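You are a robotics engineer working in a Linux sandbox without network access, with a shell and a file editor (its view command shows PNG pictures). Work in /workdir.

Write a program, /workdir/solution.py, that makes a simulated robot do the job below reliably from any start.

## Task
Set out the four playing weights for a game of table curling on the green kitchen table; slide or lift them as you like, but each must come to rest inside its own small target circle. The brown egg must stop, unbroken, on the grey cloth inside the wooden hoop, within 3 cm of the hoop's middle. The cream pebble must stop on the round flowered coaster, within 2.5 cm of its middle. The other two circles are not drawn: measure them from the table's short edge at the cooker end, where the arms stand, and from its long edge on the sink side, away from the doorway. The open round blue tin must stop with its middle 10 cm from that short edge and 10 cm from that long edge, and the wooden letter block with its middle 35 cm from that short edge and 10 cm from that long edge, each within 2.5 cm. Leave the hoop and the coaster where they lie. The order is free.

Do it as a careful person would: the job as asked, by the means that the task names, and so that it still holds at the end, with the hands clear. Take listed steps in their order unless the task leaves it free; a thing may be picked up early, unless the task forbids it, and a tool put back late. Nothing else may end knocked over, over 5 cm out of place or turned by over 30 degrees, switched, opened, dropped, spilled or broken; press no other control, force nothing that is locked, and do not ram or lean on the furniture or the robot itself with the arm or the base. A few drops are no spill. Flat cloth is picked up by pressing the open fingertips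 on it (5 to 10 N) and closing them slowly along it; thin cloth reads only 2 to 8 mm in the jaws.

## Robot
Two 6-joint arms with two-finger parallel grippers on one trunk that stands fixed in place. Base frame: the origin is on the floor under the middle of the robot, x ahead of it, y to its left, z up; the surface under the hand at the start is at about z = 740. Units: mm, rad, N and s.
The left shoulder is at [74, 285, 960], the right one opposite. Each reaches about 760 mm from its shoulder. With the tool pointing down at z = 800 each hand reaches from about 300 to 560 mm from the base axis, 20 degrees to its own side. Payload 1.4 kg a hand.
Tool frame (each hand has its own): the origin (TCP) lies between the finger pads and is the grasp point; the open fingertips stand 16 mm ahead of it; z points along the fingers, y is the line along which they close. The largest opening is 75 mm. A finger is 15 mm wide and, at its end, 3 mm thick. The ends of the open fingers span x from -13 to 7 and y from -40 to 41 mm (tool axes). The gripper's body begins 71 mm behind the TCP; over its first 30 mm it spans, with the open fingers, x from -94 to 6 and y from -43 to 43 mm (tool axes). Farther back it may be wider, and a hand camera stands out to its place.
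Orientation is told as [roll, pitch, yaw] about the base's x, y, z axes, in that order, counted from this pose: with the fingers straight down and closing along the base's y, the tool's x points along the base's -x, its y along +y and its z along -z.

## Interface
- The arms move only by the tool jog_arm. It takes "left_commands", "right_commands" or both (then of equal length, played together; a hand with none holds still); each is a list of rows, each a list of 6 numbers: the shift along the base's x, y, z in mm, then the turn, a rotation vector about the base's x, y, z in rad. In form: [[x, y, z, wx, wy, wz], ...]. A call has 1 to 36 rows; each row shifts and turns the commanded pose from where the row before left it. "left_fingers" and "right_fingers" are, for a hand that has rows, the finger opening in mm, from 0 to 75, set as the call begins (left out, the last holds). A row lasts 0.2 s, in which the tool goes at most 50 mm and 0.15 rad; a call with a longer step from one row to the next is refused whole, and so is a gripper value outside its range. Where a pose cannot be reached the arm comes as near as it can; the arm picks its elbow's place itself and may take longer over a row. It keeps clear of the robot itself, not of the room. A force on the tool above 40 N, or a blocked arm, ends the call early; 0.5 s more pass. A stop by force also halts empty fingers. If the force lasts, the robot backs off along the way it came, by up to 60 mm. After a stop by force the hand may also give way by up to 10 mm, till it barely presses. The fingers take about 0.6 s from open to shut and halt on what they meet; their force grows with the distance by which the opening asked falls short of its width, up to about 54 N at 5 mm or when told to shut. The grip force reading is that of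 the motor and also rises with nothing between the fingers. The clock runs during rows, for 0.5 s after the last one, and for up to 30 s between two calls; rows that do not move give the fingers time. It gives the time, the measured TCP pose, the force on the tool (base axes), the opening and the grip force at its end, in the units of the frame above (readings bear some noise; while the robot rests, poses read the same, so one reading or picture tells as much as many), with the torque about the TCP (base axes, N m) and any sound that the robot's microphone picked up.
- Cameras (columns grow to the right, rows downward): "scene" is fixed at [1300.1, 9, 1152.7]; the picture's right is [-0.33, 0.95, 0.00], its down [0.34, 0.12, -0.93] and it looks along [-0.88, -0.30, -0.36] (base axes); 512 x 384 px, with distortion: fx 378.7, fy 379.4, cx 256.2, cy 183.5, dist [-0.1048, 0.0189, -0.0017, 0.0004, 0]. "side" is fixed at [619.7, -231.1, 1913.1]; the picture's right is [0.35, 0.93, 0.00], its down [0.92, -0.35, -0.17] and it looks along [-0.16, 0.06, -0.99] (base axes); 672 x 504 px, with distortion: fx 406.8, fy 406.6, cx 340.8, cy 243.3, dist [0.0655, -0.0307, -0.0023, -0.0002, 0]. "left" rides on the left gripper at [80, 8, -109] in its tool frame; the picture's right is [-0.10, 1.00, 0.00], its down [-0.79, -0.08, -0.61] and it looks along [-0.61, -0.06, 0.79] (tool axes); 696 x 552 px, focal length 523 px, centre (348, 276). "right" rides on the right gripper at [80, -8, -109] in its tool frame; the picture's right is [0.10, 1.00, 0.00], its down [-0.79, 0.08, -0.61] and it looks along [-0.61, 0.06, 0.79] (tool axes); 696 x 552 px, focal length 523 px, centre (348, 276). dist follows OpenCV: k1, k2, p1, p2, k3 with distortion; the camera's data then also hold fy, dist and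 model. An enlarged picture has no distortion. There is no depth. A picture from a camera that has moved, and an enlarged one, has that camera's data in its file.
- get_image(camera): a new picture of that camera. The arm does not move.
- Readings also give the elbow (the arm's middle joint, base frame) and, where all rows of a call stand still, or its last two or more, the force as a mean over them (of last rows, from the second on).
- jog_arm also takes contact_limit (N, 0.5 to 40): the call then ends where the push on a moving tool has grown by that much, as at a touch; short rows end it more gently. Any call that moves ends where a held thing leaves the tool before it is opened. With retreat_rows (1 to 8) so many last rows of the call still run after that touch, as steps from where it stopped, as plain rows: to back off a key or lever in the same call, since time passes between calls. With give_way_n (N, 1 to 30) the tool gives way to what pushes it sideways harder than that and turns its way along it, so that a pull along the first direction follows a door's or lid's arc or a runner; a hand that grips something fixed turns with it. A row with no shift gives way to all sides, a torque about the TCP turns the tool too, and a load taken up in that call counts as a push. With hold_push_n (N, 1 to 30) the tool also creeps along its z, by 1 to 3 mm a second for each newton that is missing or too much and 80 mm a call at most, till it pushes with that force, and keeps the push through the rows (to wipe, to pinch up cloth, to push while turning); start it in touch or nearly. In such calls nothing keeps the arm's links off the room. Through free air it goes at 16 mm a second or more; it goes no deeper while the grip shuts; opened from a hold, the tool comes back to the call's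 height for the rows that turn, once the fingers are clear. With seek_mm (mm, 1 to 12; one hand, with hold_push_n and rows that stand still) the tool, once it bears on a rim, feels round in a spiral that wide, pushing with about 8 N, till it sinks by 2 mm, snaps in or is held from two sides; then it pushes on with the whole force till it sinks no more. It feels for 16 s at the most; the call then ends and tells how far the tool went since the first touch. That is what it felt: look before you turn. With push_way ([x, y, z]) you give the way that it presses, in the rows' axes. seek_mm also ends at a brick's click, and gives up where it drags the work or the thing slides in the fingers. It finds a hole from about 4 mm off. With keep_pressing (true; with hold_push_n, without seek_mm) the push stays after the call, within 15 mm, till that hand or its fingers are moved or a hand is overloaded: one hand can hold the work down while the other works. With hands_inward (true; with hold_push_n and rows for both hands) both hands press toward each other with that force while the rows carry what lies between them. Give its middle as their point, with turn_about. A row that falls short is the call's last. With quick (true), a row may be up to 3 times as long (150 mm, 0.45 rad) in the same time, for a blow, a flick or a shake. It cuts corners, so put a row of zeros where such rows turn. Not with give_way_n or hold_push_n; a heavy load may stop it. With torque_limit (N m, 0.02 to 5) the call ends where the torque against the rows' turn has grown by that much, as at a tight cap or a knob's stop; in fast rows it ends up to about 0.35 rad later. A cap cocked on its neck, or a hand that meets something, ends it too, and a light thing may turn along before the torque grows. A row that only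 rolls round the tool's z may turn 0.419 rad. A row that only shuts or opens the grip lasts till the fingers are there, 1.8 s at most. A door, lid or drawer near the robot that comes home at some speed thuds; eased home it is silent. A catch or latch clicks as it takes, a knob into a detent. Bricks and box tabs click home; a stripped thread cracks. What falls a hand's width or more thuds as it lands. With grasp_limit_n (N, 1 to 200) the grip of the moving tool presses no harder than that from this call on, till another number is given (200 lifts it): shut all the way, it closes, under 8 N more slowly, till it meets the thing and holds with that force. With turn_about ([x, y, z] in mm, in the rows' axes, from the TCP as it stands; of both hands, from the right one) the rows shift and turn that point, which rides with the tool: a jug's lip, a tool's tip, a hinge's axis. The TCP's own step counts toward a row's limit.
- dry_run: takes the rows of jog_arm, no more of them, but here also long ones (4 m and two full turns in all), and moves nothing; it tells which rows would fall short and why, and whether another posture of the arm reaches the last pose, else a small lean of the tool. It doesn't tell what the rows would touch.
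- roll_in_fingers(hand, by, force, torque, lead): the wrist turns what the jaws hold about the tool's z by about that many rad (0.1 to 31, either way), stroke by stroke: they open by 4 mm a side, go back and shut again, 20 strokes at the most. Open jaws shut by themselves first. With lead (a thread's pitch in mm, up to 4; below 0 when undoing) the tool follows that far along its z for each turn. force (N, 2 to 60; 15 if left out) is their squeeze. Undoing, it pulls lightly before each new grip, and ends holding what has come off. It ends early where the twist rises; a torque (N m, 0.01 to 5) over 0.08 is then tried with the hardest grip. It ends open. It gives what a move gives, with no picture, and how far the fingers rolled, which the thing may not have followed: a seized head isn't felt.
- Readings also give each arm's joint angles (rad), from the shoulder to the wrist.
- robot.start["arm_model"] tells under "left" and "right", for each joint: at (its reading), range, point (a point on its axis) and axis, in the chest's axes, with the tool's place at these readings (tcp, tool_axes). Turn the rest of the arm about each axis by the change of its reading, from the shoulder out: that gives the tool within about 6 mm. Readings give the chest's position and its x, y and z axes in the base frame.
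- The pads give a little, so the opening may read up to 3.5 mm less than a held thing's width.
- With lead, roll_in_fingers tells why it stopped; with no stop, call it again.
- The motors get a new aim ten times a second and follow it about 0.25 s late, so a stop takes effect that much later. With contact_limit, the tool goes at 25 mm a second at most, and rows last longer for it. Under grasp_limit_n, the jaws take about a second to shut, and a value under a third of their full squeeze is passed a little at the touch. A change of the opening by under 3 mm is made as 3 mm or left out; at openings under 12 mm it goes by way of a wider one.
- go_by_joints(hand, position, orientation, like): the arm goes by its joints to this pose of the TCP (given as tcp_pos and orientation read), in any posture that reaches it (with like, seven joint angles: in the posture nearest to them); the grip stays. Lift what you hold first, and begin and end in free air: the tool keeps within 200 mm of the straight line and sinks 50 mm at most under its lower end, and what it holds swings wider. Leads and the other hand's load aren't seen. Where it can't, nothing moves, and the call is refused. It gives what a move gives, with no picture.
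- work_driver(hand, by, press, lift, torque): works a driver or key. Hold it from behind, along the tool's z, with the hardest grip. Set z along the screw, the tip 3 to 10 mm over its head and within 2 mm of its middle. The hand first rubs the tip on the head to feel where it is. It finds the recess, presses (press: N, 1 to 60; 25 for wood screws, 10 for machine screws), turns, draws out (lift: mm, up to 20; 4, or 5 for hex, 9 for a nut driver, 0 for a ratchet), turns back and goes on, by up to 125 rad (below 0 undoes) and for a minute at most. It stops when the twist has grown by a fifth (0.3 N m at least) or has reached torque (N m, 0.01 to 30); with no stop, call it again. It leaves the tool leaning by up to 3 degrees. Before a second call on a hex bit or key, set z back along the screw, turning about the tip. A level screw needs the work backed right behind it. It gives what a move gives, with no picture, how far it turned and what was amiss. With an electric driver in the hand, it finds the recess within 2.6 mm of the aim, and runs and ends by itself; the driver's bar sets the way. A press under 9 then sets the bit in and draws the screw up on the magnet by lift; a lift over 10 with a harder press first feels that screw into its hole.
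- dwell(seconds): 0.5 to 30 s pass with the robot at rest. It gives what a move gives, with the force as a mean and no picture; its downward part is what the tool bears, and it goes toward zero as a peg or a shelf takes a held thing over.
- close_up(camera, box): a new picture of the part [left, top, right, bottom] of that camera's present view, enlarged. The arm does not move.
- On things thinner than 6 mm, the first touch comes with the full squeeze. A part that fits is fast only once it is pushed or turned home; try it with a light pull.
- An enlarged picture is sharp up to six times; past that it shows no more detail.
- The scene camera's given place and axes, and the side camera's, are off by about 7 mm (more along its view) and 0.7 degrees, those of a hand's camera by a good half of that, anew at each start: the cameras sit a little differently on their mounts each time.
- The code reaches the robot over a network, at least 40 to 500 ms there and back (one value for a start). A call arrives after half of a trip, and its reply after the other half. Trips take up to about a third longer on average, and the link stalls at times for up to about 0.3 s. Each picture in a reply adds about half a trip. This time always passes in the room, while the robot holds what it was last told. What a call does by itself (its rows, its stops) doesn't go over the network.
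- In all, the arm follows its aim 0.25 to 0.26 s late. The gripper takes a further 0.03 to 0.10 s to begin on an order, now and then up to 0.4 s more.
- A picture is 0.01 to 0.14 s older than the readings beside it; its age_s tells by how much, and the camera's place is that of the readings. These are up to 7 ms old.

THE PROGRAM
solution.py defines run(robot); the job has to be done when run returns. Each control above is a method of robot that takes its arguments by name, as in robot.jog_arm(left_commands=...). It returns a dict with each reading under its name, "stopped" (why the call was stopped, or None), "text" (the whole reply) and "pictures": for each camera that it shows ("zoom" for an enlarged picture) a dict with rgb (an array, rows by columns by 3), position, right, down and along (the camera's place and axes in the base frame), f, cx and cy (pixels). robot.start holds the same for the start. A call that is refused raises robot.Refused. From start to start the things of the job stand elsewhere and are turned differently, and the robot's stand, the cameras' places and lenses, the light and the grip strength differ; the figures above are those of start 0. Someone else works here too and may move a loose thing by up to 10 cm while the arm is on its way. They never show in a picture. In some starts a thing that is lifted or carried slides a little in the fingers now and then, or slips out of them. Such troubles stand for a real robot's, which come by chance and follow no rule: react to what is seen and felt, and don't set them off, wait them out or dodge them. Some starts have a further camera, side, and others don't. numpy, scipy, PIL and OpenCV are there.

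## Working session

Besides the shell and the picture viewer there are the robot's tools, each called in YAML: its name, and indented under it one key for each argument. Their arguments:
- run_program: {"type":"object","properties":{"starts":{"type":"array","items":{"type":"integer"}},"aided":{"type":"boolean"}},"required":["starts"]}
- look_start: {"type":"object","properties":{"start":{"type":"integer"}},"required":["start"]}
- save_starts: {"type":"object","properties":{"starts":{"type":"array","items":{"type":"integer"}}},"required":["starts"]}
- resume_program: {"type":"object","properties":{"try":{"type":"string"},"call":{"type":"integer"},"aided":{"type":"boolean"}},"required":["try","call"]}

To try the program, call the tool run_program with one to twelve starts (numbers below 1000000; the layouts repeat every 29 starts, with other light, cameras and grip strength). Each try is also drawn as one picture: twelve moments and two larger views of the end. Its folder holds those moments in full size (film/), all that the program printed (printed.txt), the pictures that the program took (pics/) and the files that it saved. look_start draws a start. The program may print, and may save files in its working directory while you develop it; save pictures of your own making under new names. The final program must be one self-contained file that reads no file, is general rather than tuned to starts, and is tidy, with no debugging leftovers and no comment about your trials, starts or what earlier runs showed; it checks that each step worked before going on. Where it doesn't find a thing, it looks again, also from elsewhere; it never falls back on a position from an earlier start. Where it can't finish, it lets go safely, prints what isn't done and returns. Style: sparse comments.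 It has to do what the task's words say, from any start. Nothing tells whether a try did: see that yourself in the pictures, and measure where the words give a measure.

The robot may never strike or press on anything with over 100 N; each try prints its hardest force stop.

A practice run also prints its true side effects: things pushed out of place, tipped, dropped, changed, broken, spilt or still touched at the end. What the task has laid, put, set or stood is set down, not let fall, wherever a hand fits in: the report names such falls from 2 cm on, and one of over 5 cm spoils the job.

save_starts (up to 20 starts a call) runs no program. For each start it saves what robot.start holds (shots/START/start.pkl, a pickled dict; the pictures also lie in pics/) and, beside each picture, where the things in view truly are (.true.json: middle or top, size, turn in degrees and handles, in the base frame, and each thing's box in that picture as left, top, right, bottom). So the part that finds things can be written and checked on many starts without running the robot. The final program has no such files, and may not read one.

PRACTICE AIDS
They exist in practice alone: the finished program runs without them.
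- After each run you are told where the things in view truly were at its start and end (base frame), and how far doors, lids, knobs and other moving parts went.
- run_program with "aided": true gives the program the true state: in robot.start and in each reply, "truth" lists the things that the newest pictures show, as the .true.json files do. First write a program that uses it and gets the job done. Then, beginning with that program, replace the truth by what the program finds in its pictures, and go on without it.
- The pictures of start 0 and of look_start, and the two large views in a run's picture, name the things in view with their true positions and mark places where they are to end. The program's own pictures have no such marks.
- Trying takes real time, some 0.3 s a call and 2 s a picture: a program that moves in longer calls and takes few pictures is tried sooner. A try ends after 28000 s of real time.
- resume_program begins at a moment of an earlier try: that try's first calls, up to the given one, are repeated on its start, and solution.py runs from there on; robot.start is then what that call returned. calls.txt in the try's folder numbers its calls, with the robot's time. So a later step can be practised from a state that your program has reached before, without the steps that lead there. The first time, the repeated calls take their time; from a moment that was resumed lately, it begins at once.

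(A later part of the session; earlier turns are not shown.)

View /tmp/f2923.png

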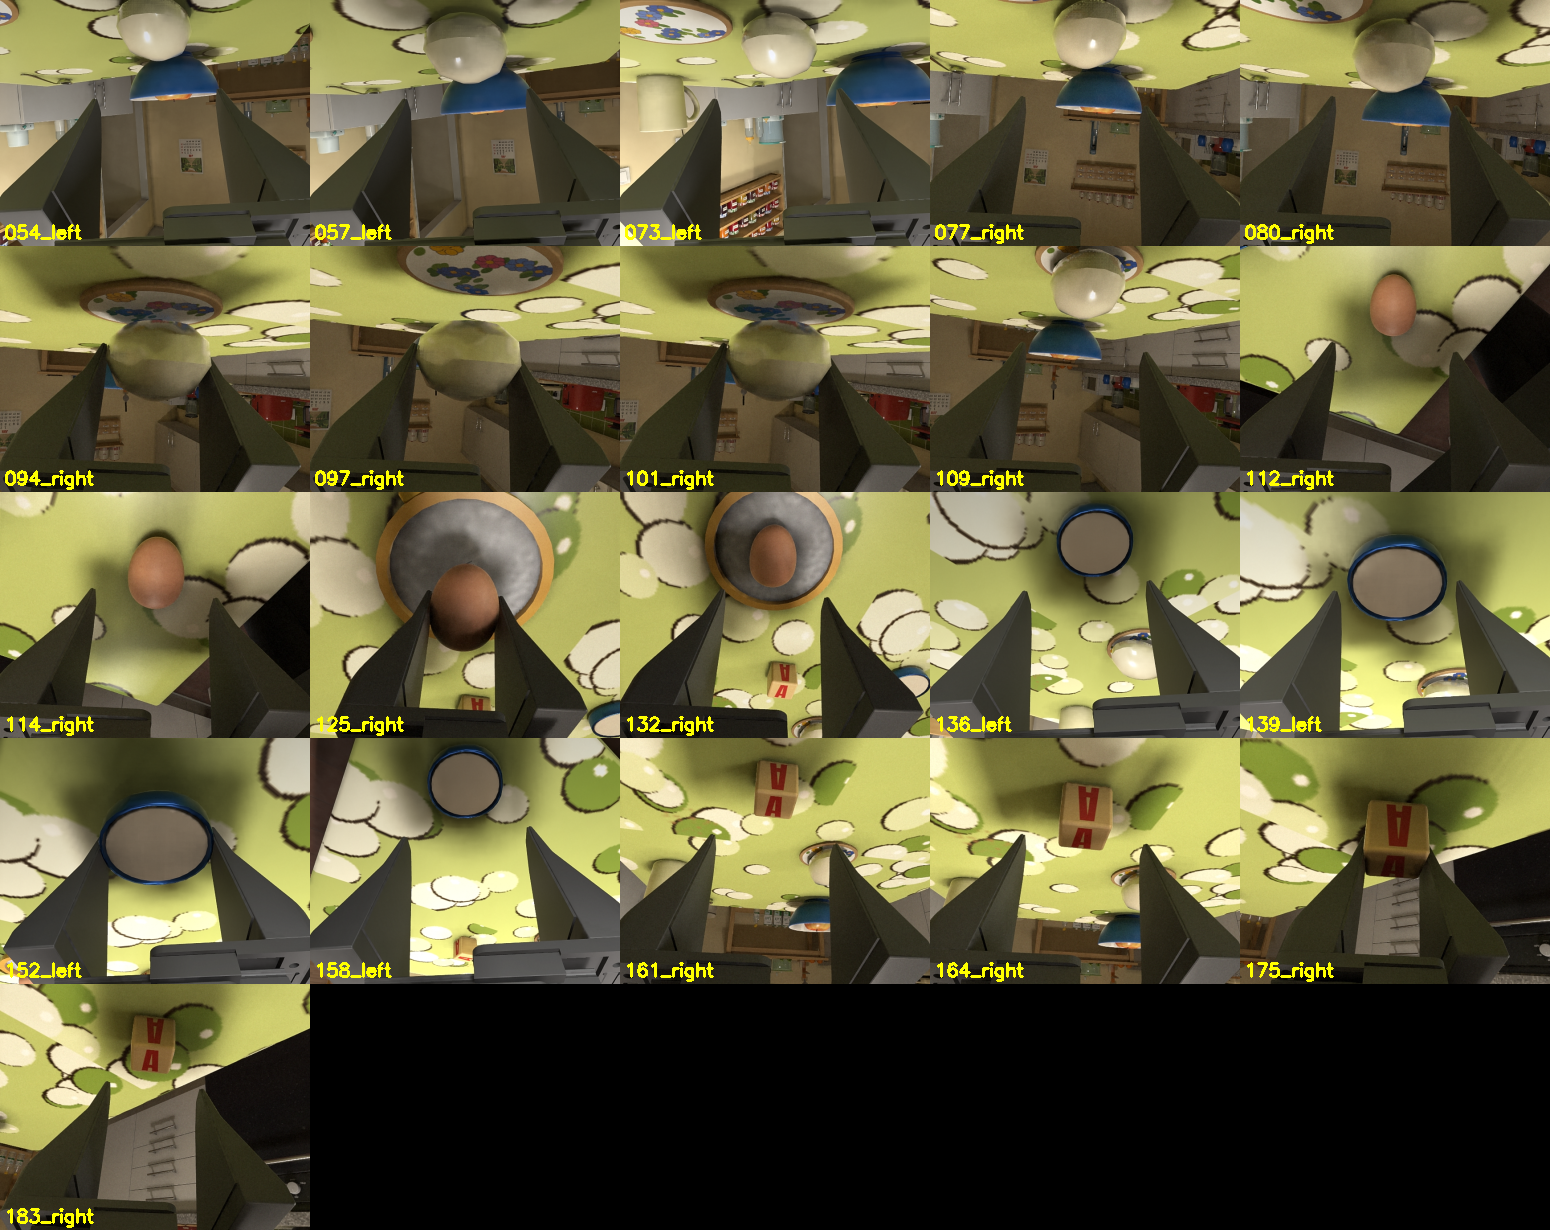

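View /tmp/f2915.png

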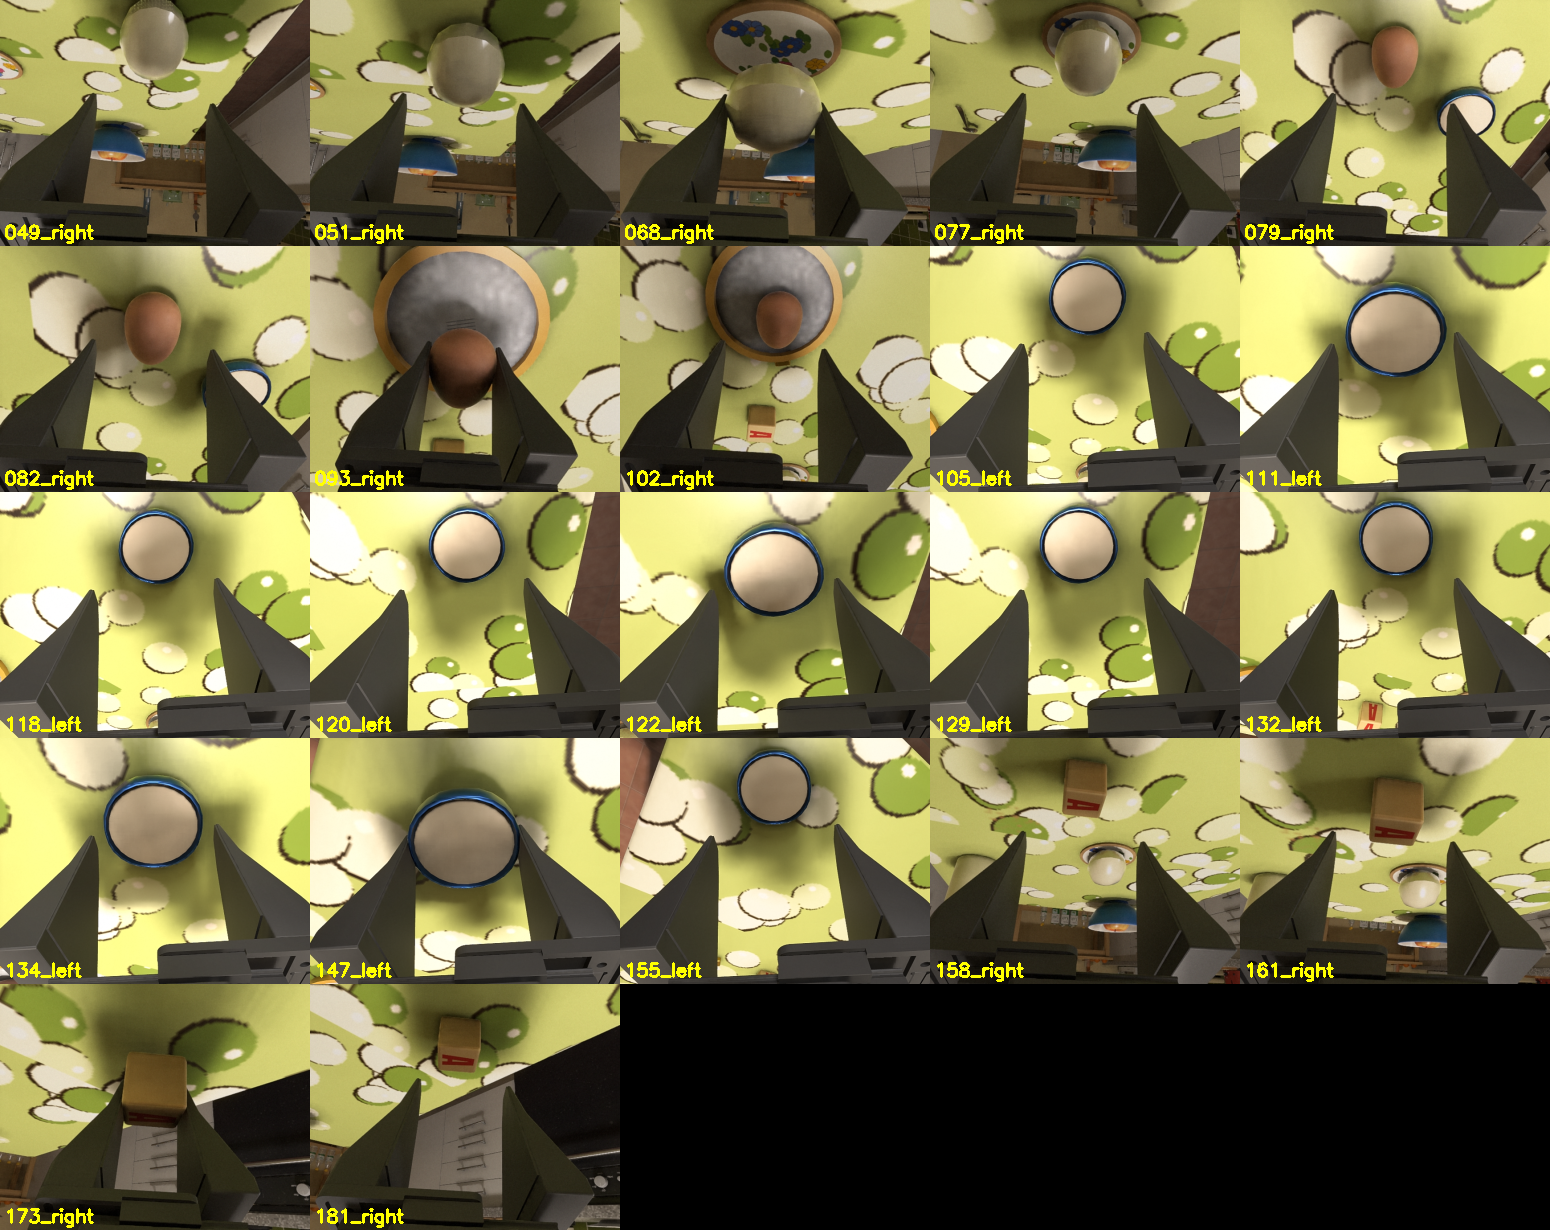

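View /tmp/f2900.png

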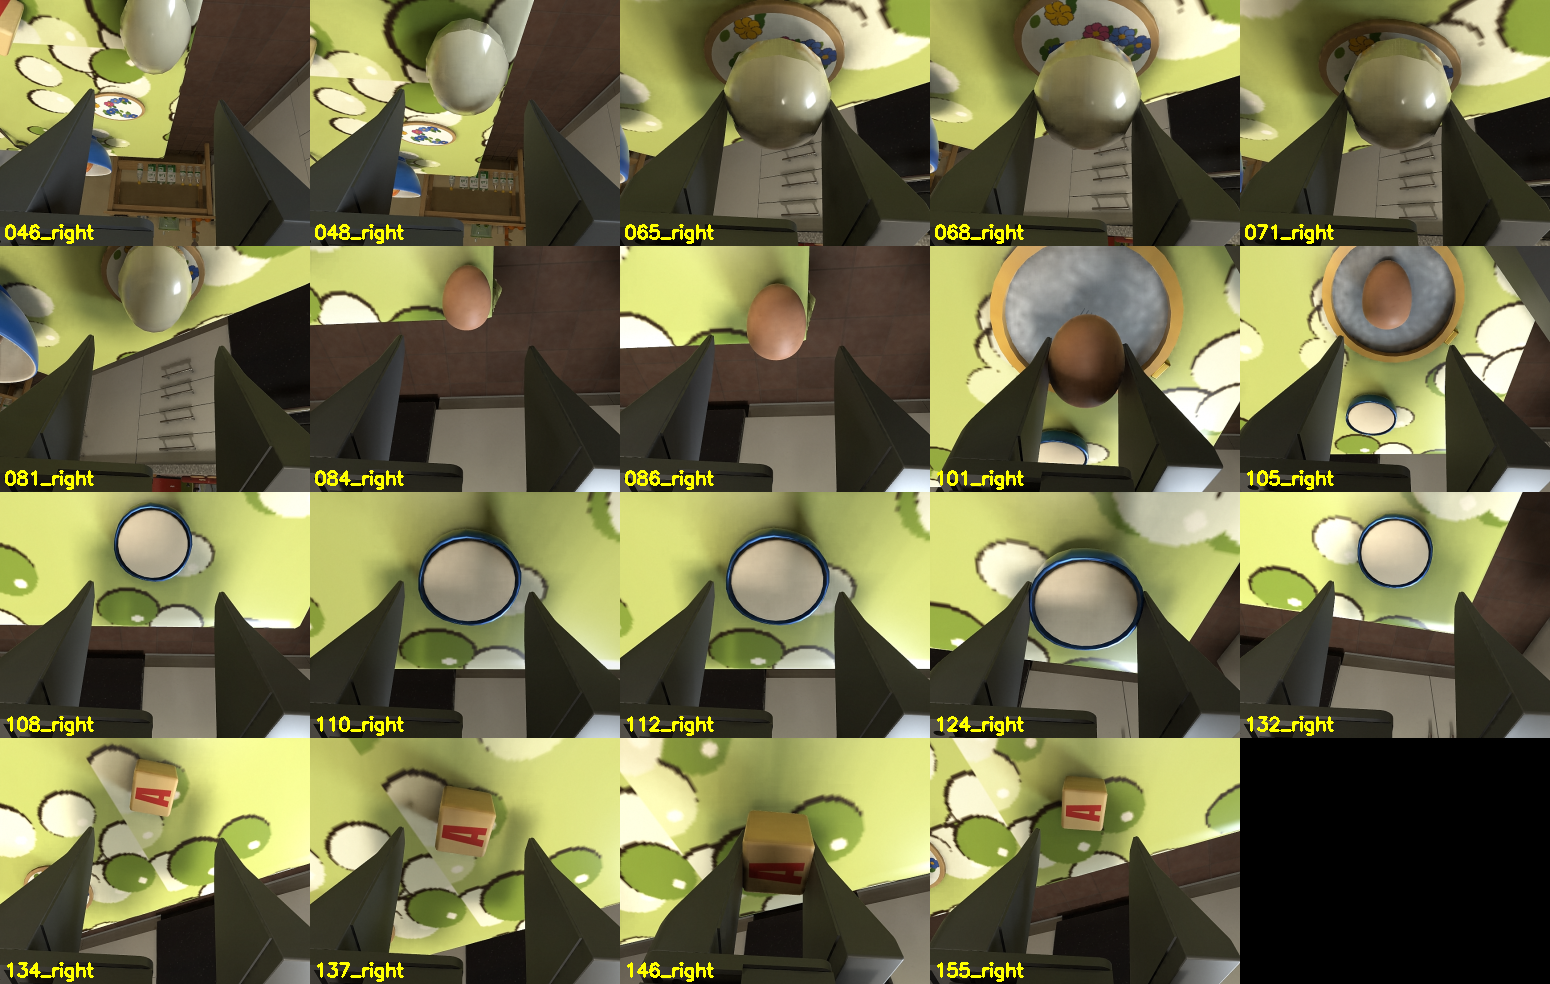

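View /tmp/f2919.png

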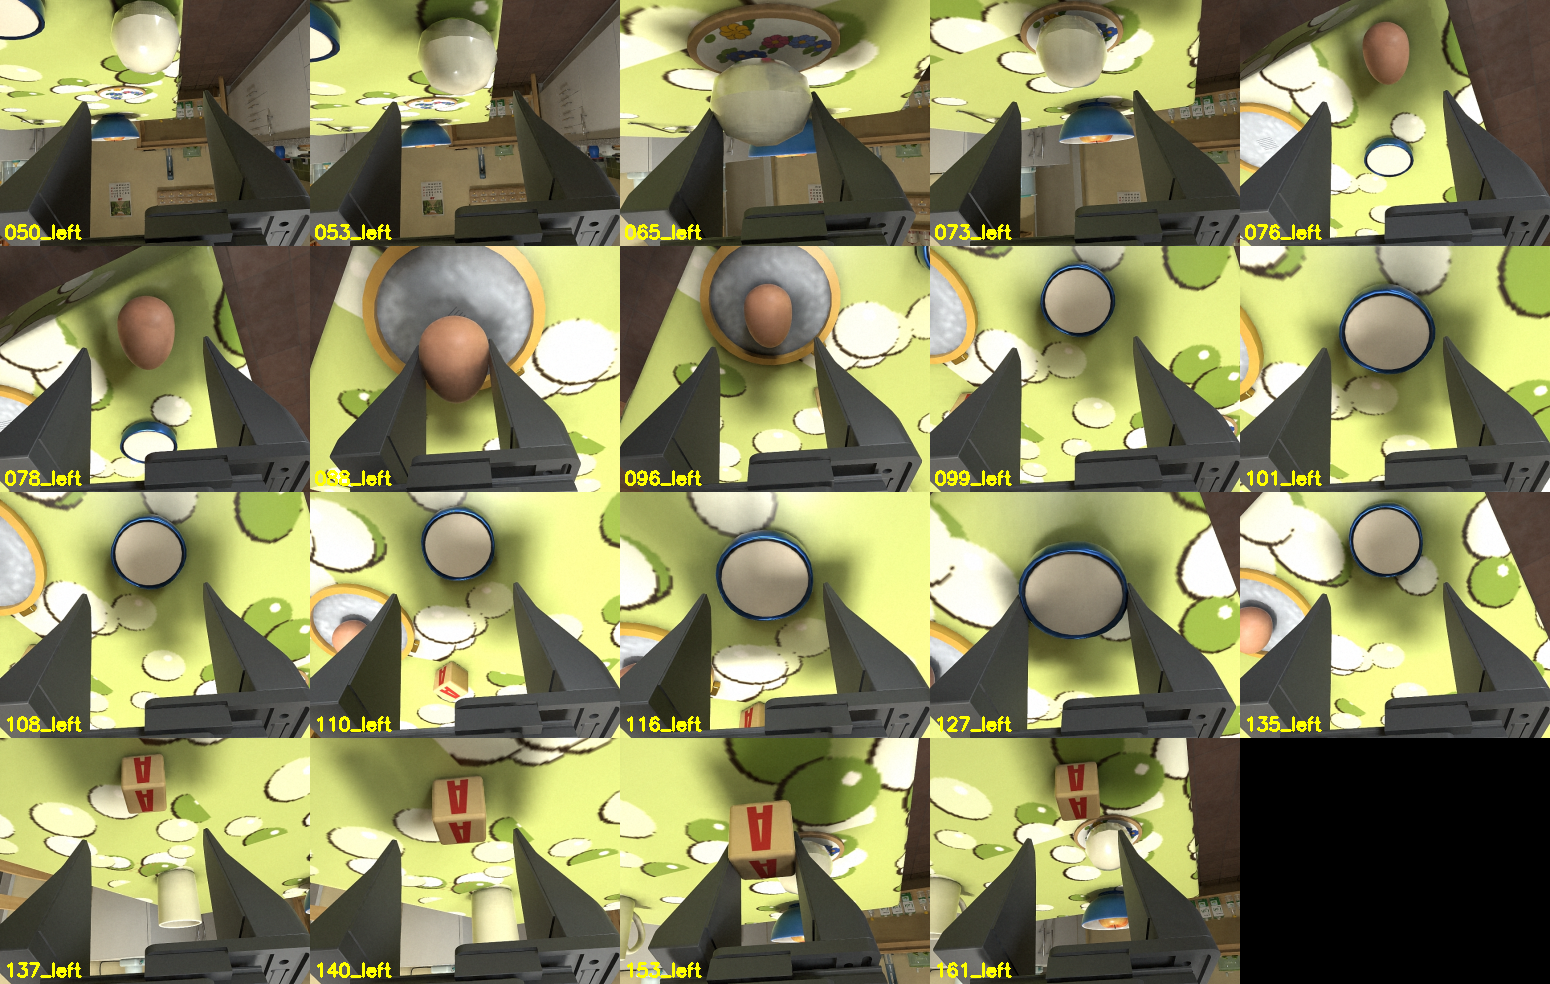

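```bash
cd /workdir && sed -n 520,580p solution.py; python3 - <<'EOF'
import glob,re
for d in sorted(glob.glob('runs/02[78]_*')):
    L=[l.split() for l in open(d+'/calls.txt')]
    s=''.join(l[3][0] for l in L); t=[float(l[1]) for l in L]
    print(d)
    for m in re.finditer(r'gc+(j+)g(j+)g',s):
        if m.start()<10: continue
        a,b=m.span(2)
        print('   carry %d calls; then calls %d-%d:'%(len(m.group(1)),a+1,b),[round(t[i]-t[i-1],1) for i in range(a,b)])
EOF
```

```text
        t = np.linspace(0, 1, int(1.3 * clock[-1]) + 2)
        times = (0.4 * t + 0.6 * t * t * (3 - 2 * t)).clip(0, 1) * clock[-1]
        tcp = np.column_stack([np.interp(times, clock, column) for column in tcp.T])
        q = inverse(self.base, tcp, Slerp(clock, Rotation.from_matrix(axes))(times).as_matrix())
        leads = [self.lead]
        for step in np.diff(q, axis=0):
            self.lead = np.clip(self.lead + 6 * step, -FRICTION_LAG, FRICTION_LAG)
            leads.append(self.lead)
        return self.jog(steps(*forward(self.base, q + leads - leads[0])), fingers)

    def eased(self, tcp, axes):
        """A pose near this one that takes little joint motion, for short moves of a stretched arm."""
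        q, lever = self.joints(), np.repeat([1, 70], 3)
        way = np.r_[tcp - self.tcp, turn_vector(axes @ self.axes.T)]
        if norm(way[:3]) > 32 or norm(way[3:]) > 0.15:
            return tcp, axes
        slope = jacobian(self.base, q) * lever[:, None]
        return forward(self.base, q + np.linalg.solve(slope.T @ slope + 50**2 * np.eye(6), slope.T @ (way * lever)))

    def way_to(self, tcp, axes):
        """What is left of the way to a pose: ahead, sideways and up."""
        return (self.readings_for(tcp, axes)[0] - self.tcp) @ about(2, heading(axes))

    def settle(self, tcp, axes, pace, tolerance, tries=4):
        """Goes straight to a pose and makes up for the soft joints."""
        self.strain = np.zeros(3)
        for again in range(tries):
            if (np.abs(self.way_to(tcp, axes)) < tolerance).all() or (again and self.blocked):
                break
            step = self.eased(*self.readings_for(tcp, axes))
            ran = self.follow([step], pace)
            self.strain = self.strain + step[0] - self.tcp if ran else np.zeros(3)

    def bear(self, load):
        """Takes up or hands over a load where the hand stands, and eases any downward push."""
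        slope = jacobian(self.base, self.joints())
        shift = slope @ (slope[2] * JOINT_GIVE * (load - self.load))
        shift[2] += max(-self.strain[2] - 2, 0)
        self.load, self.strain = load, np.zeros(3)
        if norm(shift[:3]) > 1.5:
            self.jog(np.tile(shift / 3, (3, 1)))


class HandView(View):
    """A hand camera's picture, with the gripper masked."""

    def __init__(self, arm, picture, state):
        self.arm, self.state, self.posture = arm, state, np.r_[state.joints(), state.load]
        self.lens, self.free = lens_of(picture), np.ones(picture["rgb"].shape[:2], np.uint8)
        self.place, self.axes = arm.eye, arm.eye_axes
        free = self.free.copy()
        free[int(self.project(np.array([(FINGER_FACE_X, y, -64.0) for y in (-40, 40)]))[:, 1].min()):] = 0
        for sign in (-1, 1):
            corners = np.array([[(x, sign * (state.width / 2 + y), z)
                                 for x in (FINGER_FACE_X, back) for y in (0, thick)]
                                for z, thick, back in zip(FINGER_Z, FINGER_THICK, FINGER_BACK_X)])
            for section in range(len(corners) - 1):
                free &= ~self.cover(corners[section:section + 2].reshape(-1, 3), 7)
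        super().__init__(picture["rgb"], self.lens, self.place, self.axes, free)
        self.set_error(arm.calibration.expect(self.posture)[0])

runs/027_start2906
   carry 4 calls; then calls 53-58: [2.5, 1.2, 1.3, 1.3, 1.5, 2.0]
   carry 3 calls; then calls 73-78: [3.1, 1.1, 0.9, 1.4, 1.4, 1.9]
   carry 2 calls; then calls 96-101: [2.4, 1.2, 1.1, 1.3, 1.8, 1.9]
   carry 3 calls; then calls 119-124: [2.5, 1.2, 1.1, 1.4, 1.3, 1.9]
runs/027_start2911
   carry 2 calls; then calls 53-58: [1.9, 1.1, 1.0, 1.2, 2.1, 1.8]
   carry 5 calls; then calls 79-83: [1.6, 1.8, 1.1, 1.2, 1.8]
   carry 6 calls; then calls 104-109: [2.5, 1.1, 0.8, 1.2, 1.3, 2.0]
   carry 4 calls; then calls 127-132: [2.5, 1.0, 1.0, 1.2, 1.3, 1.8]
runs/027_start2912
   carry 2 calls; then calls 52-57: [2.7, 1.1, 1.1, 1.4, 1.1, 2.0]
   carry 3 calls; then calls 74-79: [2.9, 1.1, 1.1, 1.4, 1.3, 1.9]
   carry 4 calls; then calls 96-101: [2.5, 1.1, 1.2, 1.3, 1.6, 1.9]
   carry 4 calls; then calls 121-124: [2.6, 1.3, 1.4, 2.1]
runs/027_start2915
   carry 4 calls; then calls 56-61: [3.0, 0.9, 0.9, 1.4, 2.1, 2.1]
   carry 3 calls; then calls 77-82: [2.9, 1.1, 1.0, 1.2, 1.3, 2.0]
   carry 2 calls; then calls 124-129: [2.6, 1.2, 1.1, 1.3, 1.3, 1.9]
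   carry 4 calls; then calls 148-153: [2.5, 1.1, 1.1, 1.3, 1.3, 1.9]
runs/027_start2919
   carry 3 calls; then calls 53-58: [2.3, 1.2, 1.1, 1.3, 1.7, 2.0]
   carry 3 calls; then calls 73-78: [2.8, 1.2, 0.9, 1.4, 1.3, 2.0]
   carry 2 calls; then calls 107-112: [2.4, 1.2, 1.1, 1.3, 1.4, 2.0]
   carry 5 calls; then calls 130-135: [3.1, 1.2, 1.1, 1.3, 1.8, 1.9]
runs/028_start2900
   carry 4 calls; then calls 54-55: [1.2, 1.0]
   carry 5 calls; then calls 85-87: [2.6, 1.2, 1.8]
   carry 2 calls; then calls 106-111: [2.2, 1.0, 1.0, 1.2, 1.2, 1.8]
   carry 2 calls; then calls 126-132: [1.6, 1.8, 1.0, 1.0, 1.2, 1.2, 1.9]
runs/028_start2920
   carry 3 calls; then calls 53-59: [1.3, 1.8, 1.0, 0.9, 1.2, 1.6, 1.8]
   carry 3 calls; then calls 78-84: [1.6, 1.8, 1.1, 0.9, 1.2, 1.2, 1.7]
   carry 2 calls; then calls 99-104: [2.2, 1.0, 1.0, 1.1, 1.6, 1.8]
   carry 3 calls; then calls 123-128: [2.5, 0.8, 0.7, 1.2, 1.6, 1.7]
runs/028_start2923
   carry 7 calls; then calls 60-61: [10.0, 5.0]
   carry 5 calls; then calls 77-78: [1.8, 1.4]
   carry 3 calls; then calls 105-109: [2.0, 2.0, 1.2, 1.6, 2.1]
   carry 4 calls; then calls 129-132: [3.0, 1.2, 1.5, 2.4]
   carry 4 calls; then calls 150-155: [2.5, 1.6, 1.6, 1.6, 1.6, 2.2]
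runs/028_start2926
   carry 4 calls; then calls 53-58: [2.8, 1.0, 1.0, 1.2, 1.2, 1.7]
   carry 3 calls; then calls 74-79: [1.4, 1.8, 1.0, 1.2, 1.2, 1.8]
   carry 4 calls; then calls 100-105: [2.2, 1.0, 1.0, 1.2, 1.0, 1.8]
   carry 7 calls; then calls 128-133: [2.5, 1.2, 1.7, 1.2, 1.2, 1.8]
runs/028_start2927
   carry 6 calls; then calls 55-61: [1.3, 1.2, 1.4, 1.0, 1.2, 1.2, 1.8]
   carry 3 calls; then calls 76-81: [2.6, 1.0, 0.7, 1.2, 1.2, 1.8]
   carry 3 calls; then calls 100-105: [2.2, 1.0, 1.0, 1.2, 1.1, 1.8]
   carry 4 calls; then calls 122-126: [2.5, 1.0, 1.2, 1.2, 1.7]
```

```bash
cd /workdir && cmp solution.py sol_A.py && cmp sol_A.py runs/028_start2900/solution.py && cat > solution.py <<'EOF'
def run(robot):
    s = robot.start
    print(s.get("stopped"), s["left_grip_width"], s["right_grip_width"], s["left_tcp_pos"], s["right_tcp_pos"])
    print(s["text"][:400])
EOF
sed -n 50,59p runs/028_start2923/calls.txt
```

```text
50 131.1 s get_image
51 131.8 s close_up
52 134.5 s jog_arm
53 135.8 s jog_arm
54 137.1 s jog_arm
55 138.5 s jog_arm
56 141.1 s jog_arm
57 143.0 s jog_arm
58 144.6 s jog_arm
59 145.1 s get_image
```

resume_program:
  try: "028_start2900"
  call: 85

```text
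start 2900: the program ran to its end; ended at 143 s after 0 calls; force stops 0; side effects: egg is still touched; picture: runs/029_start2900/film.png
truly, at the start (base frame, mm): egg middle [317.0, 77.0, 761.0], turned -141.0 degrees; darning hoop middle [243.0, -165.0, 744.0], turned -165.0 degrees; pebble middle [569.0, -185.0, 761.0], turned -45.0 degrees; cork coaster middle [653.0, -347.0, 742.0], turned -23.0 degrees; tin of silver polish middle [371.0, -83.0, 748.0], turned 31.0 degrees; kitchen table top [407.0, -407.0, 740.0], turned -45.0 degrees; alphabet block middle [470.0, -278.0, 758.0], turned -171.0 degrees; mug middle [454.0, -564.0, 787.0], turned -45.0 degrees
truly, at the end (base frame, mm): egg middle [240.0, -172.0, 762.0], turned -138.0 degrees; darning hoop middle [243.0, -165.0, 744.0], turned -166.0 degrees; pebble middle [648.0, -345.0, 765.0], turned 4.0 degrees; cork coaster middle [652.0, -347.0, 742.0], turned -23.0 degrees; tin of silver polish middle [371.0, -83.0, 748.0], turned 31.0 degrees; kitchen table top [407.0, -407.0, 740.0], turned -45.0 degrees; alphabet block middle [470.0, -278.0, 758.0], turned -171.0 degrees; mug middle [454.0, -564.0, 787.0], turned -45.0 degrees
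None 0.0 42.2 [244.0, 472.2, 983.7] [236.9, -167.6, 763.1]
time: 142.5
left_tcp_pos: [244.0, 472.2, 983.7]
left_orientation: [0.003, -0.007, 0.757]
left_ft_force: [2.9, 2.7, 1.4]
left_ft_torque: [0.06, -0.02, 0.02]
left_grip_width: 0.0
left_gripper_force: 41.9
left_joint angles: [-0.75, 0.084, 0.0, 1.721, 1.33, 1.574, 0.007]
left_elbow: [90.9, 329.1, 1222.9]
right_tcp_pos: [236.9, -167.6, 763.1]
right_orientation: [-0.004, 0.002, 0.616]
right_ft_force: [-
```

resume_program:
  try: "028_start2923"
  call: 56

```text
start 2923: the program ran to its end; ended at 141 s after 0 calls; force stops 0; side effects: none; picture: runs/030_start2923/film.png
truly, at the start (base frame, mm): egg middle [307.0, -28.0, 761.0], turned -62.0 degrees; darning hoop middle [313.0, -278.0, 744.0], turned -48.0 degrees; pebble middle [649.0, 11.0, 761.0], turned 0.0 degrees; cork coaster middle [635.0, -108.0, 742.0], turned -2.0 degrees; tin of silver polish middle [461.0, -32.0, 748.0], turned -131.0 degrees; kitchen table top [625.0, -150.0, 740.0], turned 0.0 degrees; alphabet block middle [487.0, -218.0, 758.0], turned 93.0 degrees
truly, at the end (base frame, mm): egg middle [307.0, -28.0, 761.0], turned -62.0 degrees; darning hoop middle [313.0, -278.0, 744.0], turned -48.0 degrees; pebble middle [700.0, -54.0, 761.0], turned -16.0 degrees; cork coaster middle [635.0, -108.0, 742.0], turned -2.0 degrees; tin of silver polish middle [461.0, -32.0, 748.0], turned -131.0 degrees; kitchen table top [625.0, -150.0, 740.0], turned 0.0 degrees; alphabet block middle [487.0, -218.0, 758.0], turned 93.0 degrees; apple middle [910.0, -30.0, 781.0], turned 0.0 degrees; cereal bowl middle [910.0, -30.0, 774.0], turned 0.0 degrees; mug middle [770.0, -360.0, 787.0], turned 0.0 degrees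; teaspoon middle [930.0, -320.0, 747.0], turned 0.0 degrees
stopped in row 5 (left hand): the held thing left the tool; the commanded pose is now the measured one 28.5 75.0 [669.9, -45.9, 813.4] [251.5, -475.6, 982.6]
time: 141.1
left_tcp_pos: [669.9, -45.9, 813.4]
left_orientation: [-0.023, -1.072, -0.593]
left_ft_force: [1.1, 0.3, 0.5]
left_ft_torque: [0.02, 0.03, -0.02]
left_grip_width: 28.5
left_gripper_force: 0.0
left_joint angles: [0.492, 1.255, 0.0, 0.857, -0.04, 1.461, -0.049]
left_elbow: [299.0, 172.1, 1042.1]
right_tcp_pos: [251.5, -475.6, 982.6]
right_orientation: [-0.04, -0.054, -0.752]
right_ft_for
```

resume_program:
  try: "028_start2923"
  call: 55

```text
start 2923: the program ran to its end; ended at 139 s after 0 calls; force stops 0; side effects: pebble is still touched; picture: runs/031_start2923/film.png
truly, at the start (base frame, mm): egg middle [307.0, -28.0, 761.0], turned -62.0 degrees; darning hoop middle [313.0, -278.0, 744.0], turned -48.0 degrees; pebble middle [649.0, 11.0, 761.0], turned 0.0 degrees; cork coaster middle [635.0, -108.0, 742.0], turned -2.0 degrees; tin of silver polish middle [461.0, -32.0, 748.0], turned -131.0 degrees; kitchen table top [625.0, -150.0, 740.0], turned 0.0 degrees; alphabet block middle [487.0, -218.0, 758.0], turned 93.0 degrees
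truly, at the end (base frame, mm): egg middle [307.0, -28.0, 761.0], turned -62.0 degrees; darning hoop middle [313.0, -278.0, 744.0], turned -48.0 degrees; pebble middle [730.0, 12.0, 784.0], turned 0.0 degrees; cork coaster middle [635.0, -108.0, 742.0], turned -2.0 degrees; tin of silver polish middle [461.0, -32.0, 748.0], turned -131.0 degrees; kitchen table top [625.0, -150.0, 740.0], turned 0.0 degrees; alphabet block middle [487.0, -218.0, 758.0], turned 93.0 degrees; apple middle [910.0, -30.0, 781.0], turned 0.0 degrees; cereal bowl middle [910.0, -30.0, 774.0], turned 0.0 degrees; mug middle [770.0, -360.0, 787.0], turned 0.0 degrees; teaspoon middle [930.0, -320.0, 747.0], turned 0.0 degrees
None 59.5 75.0 [713.7, 11.8, 809.4] [251.2, -475.7, 982.9]
time: 138.5
left_tcp_pos: [713.7, 11.8, 809.4]
left_orientation: [0.003, -1.053, -0.345]
left_ft_force: [-1.6, 1.4, -4.1]
left_ft_torque: [-0.01, 0.04, 0.02]
left_grip_width: 59.5
left_gripper_force: 39.2
left_joint angles: [0.431, 1.382, 0.0, 0.6, 0.11, 1.649, 0.042]
left_elbow: [314.0, 183.1, 1010.1]
right_tcp_pos: [251.2, -475.7, 982.9]
right_orientation: [-0.04, -0.054, -0.754]
right_ft_force:
```

```bash
cd /workdir && cp sol_A.py solution.py && for d in runs/027_* runs/028_*; do cmp solution.py $d/solution.py || echo DIFF $d; done; python3 -c "import solution; print(callable(solution.run))"; wc -l solution.py; grep -nE "open\(|imread|imwrite|pickle|truth|np\.load|np\.save" solution.py || echo "no file access, no truth"
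```

```text
True
1466 solution.py
no file access, no truth
```

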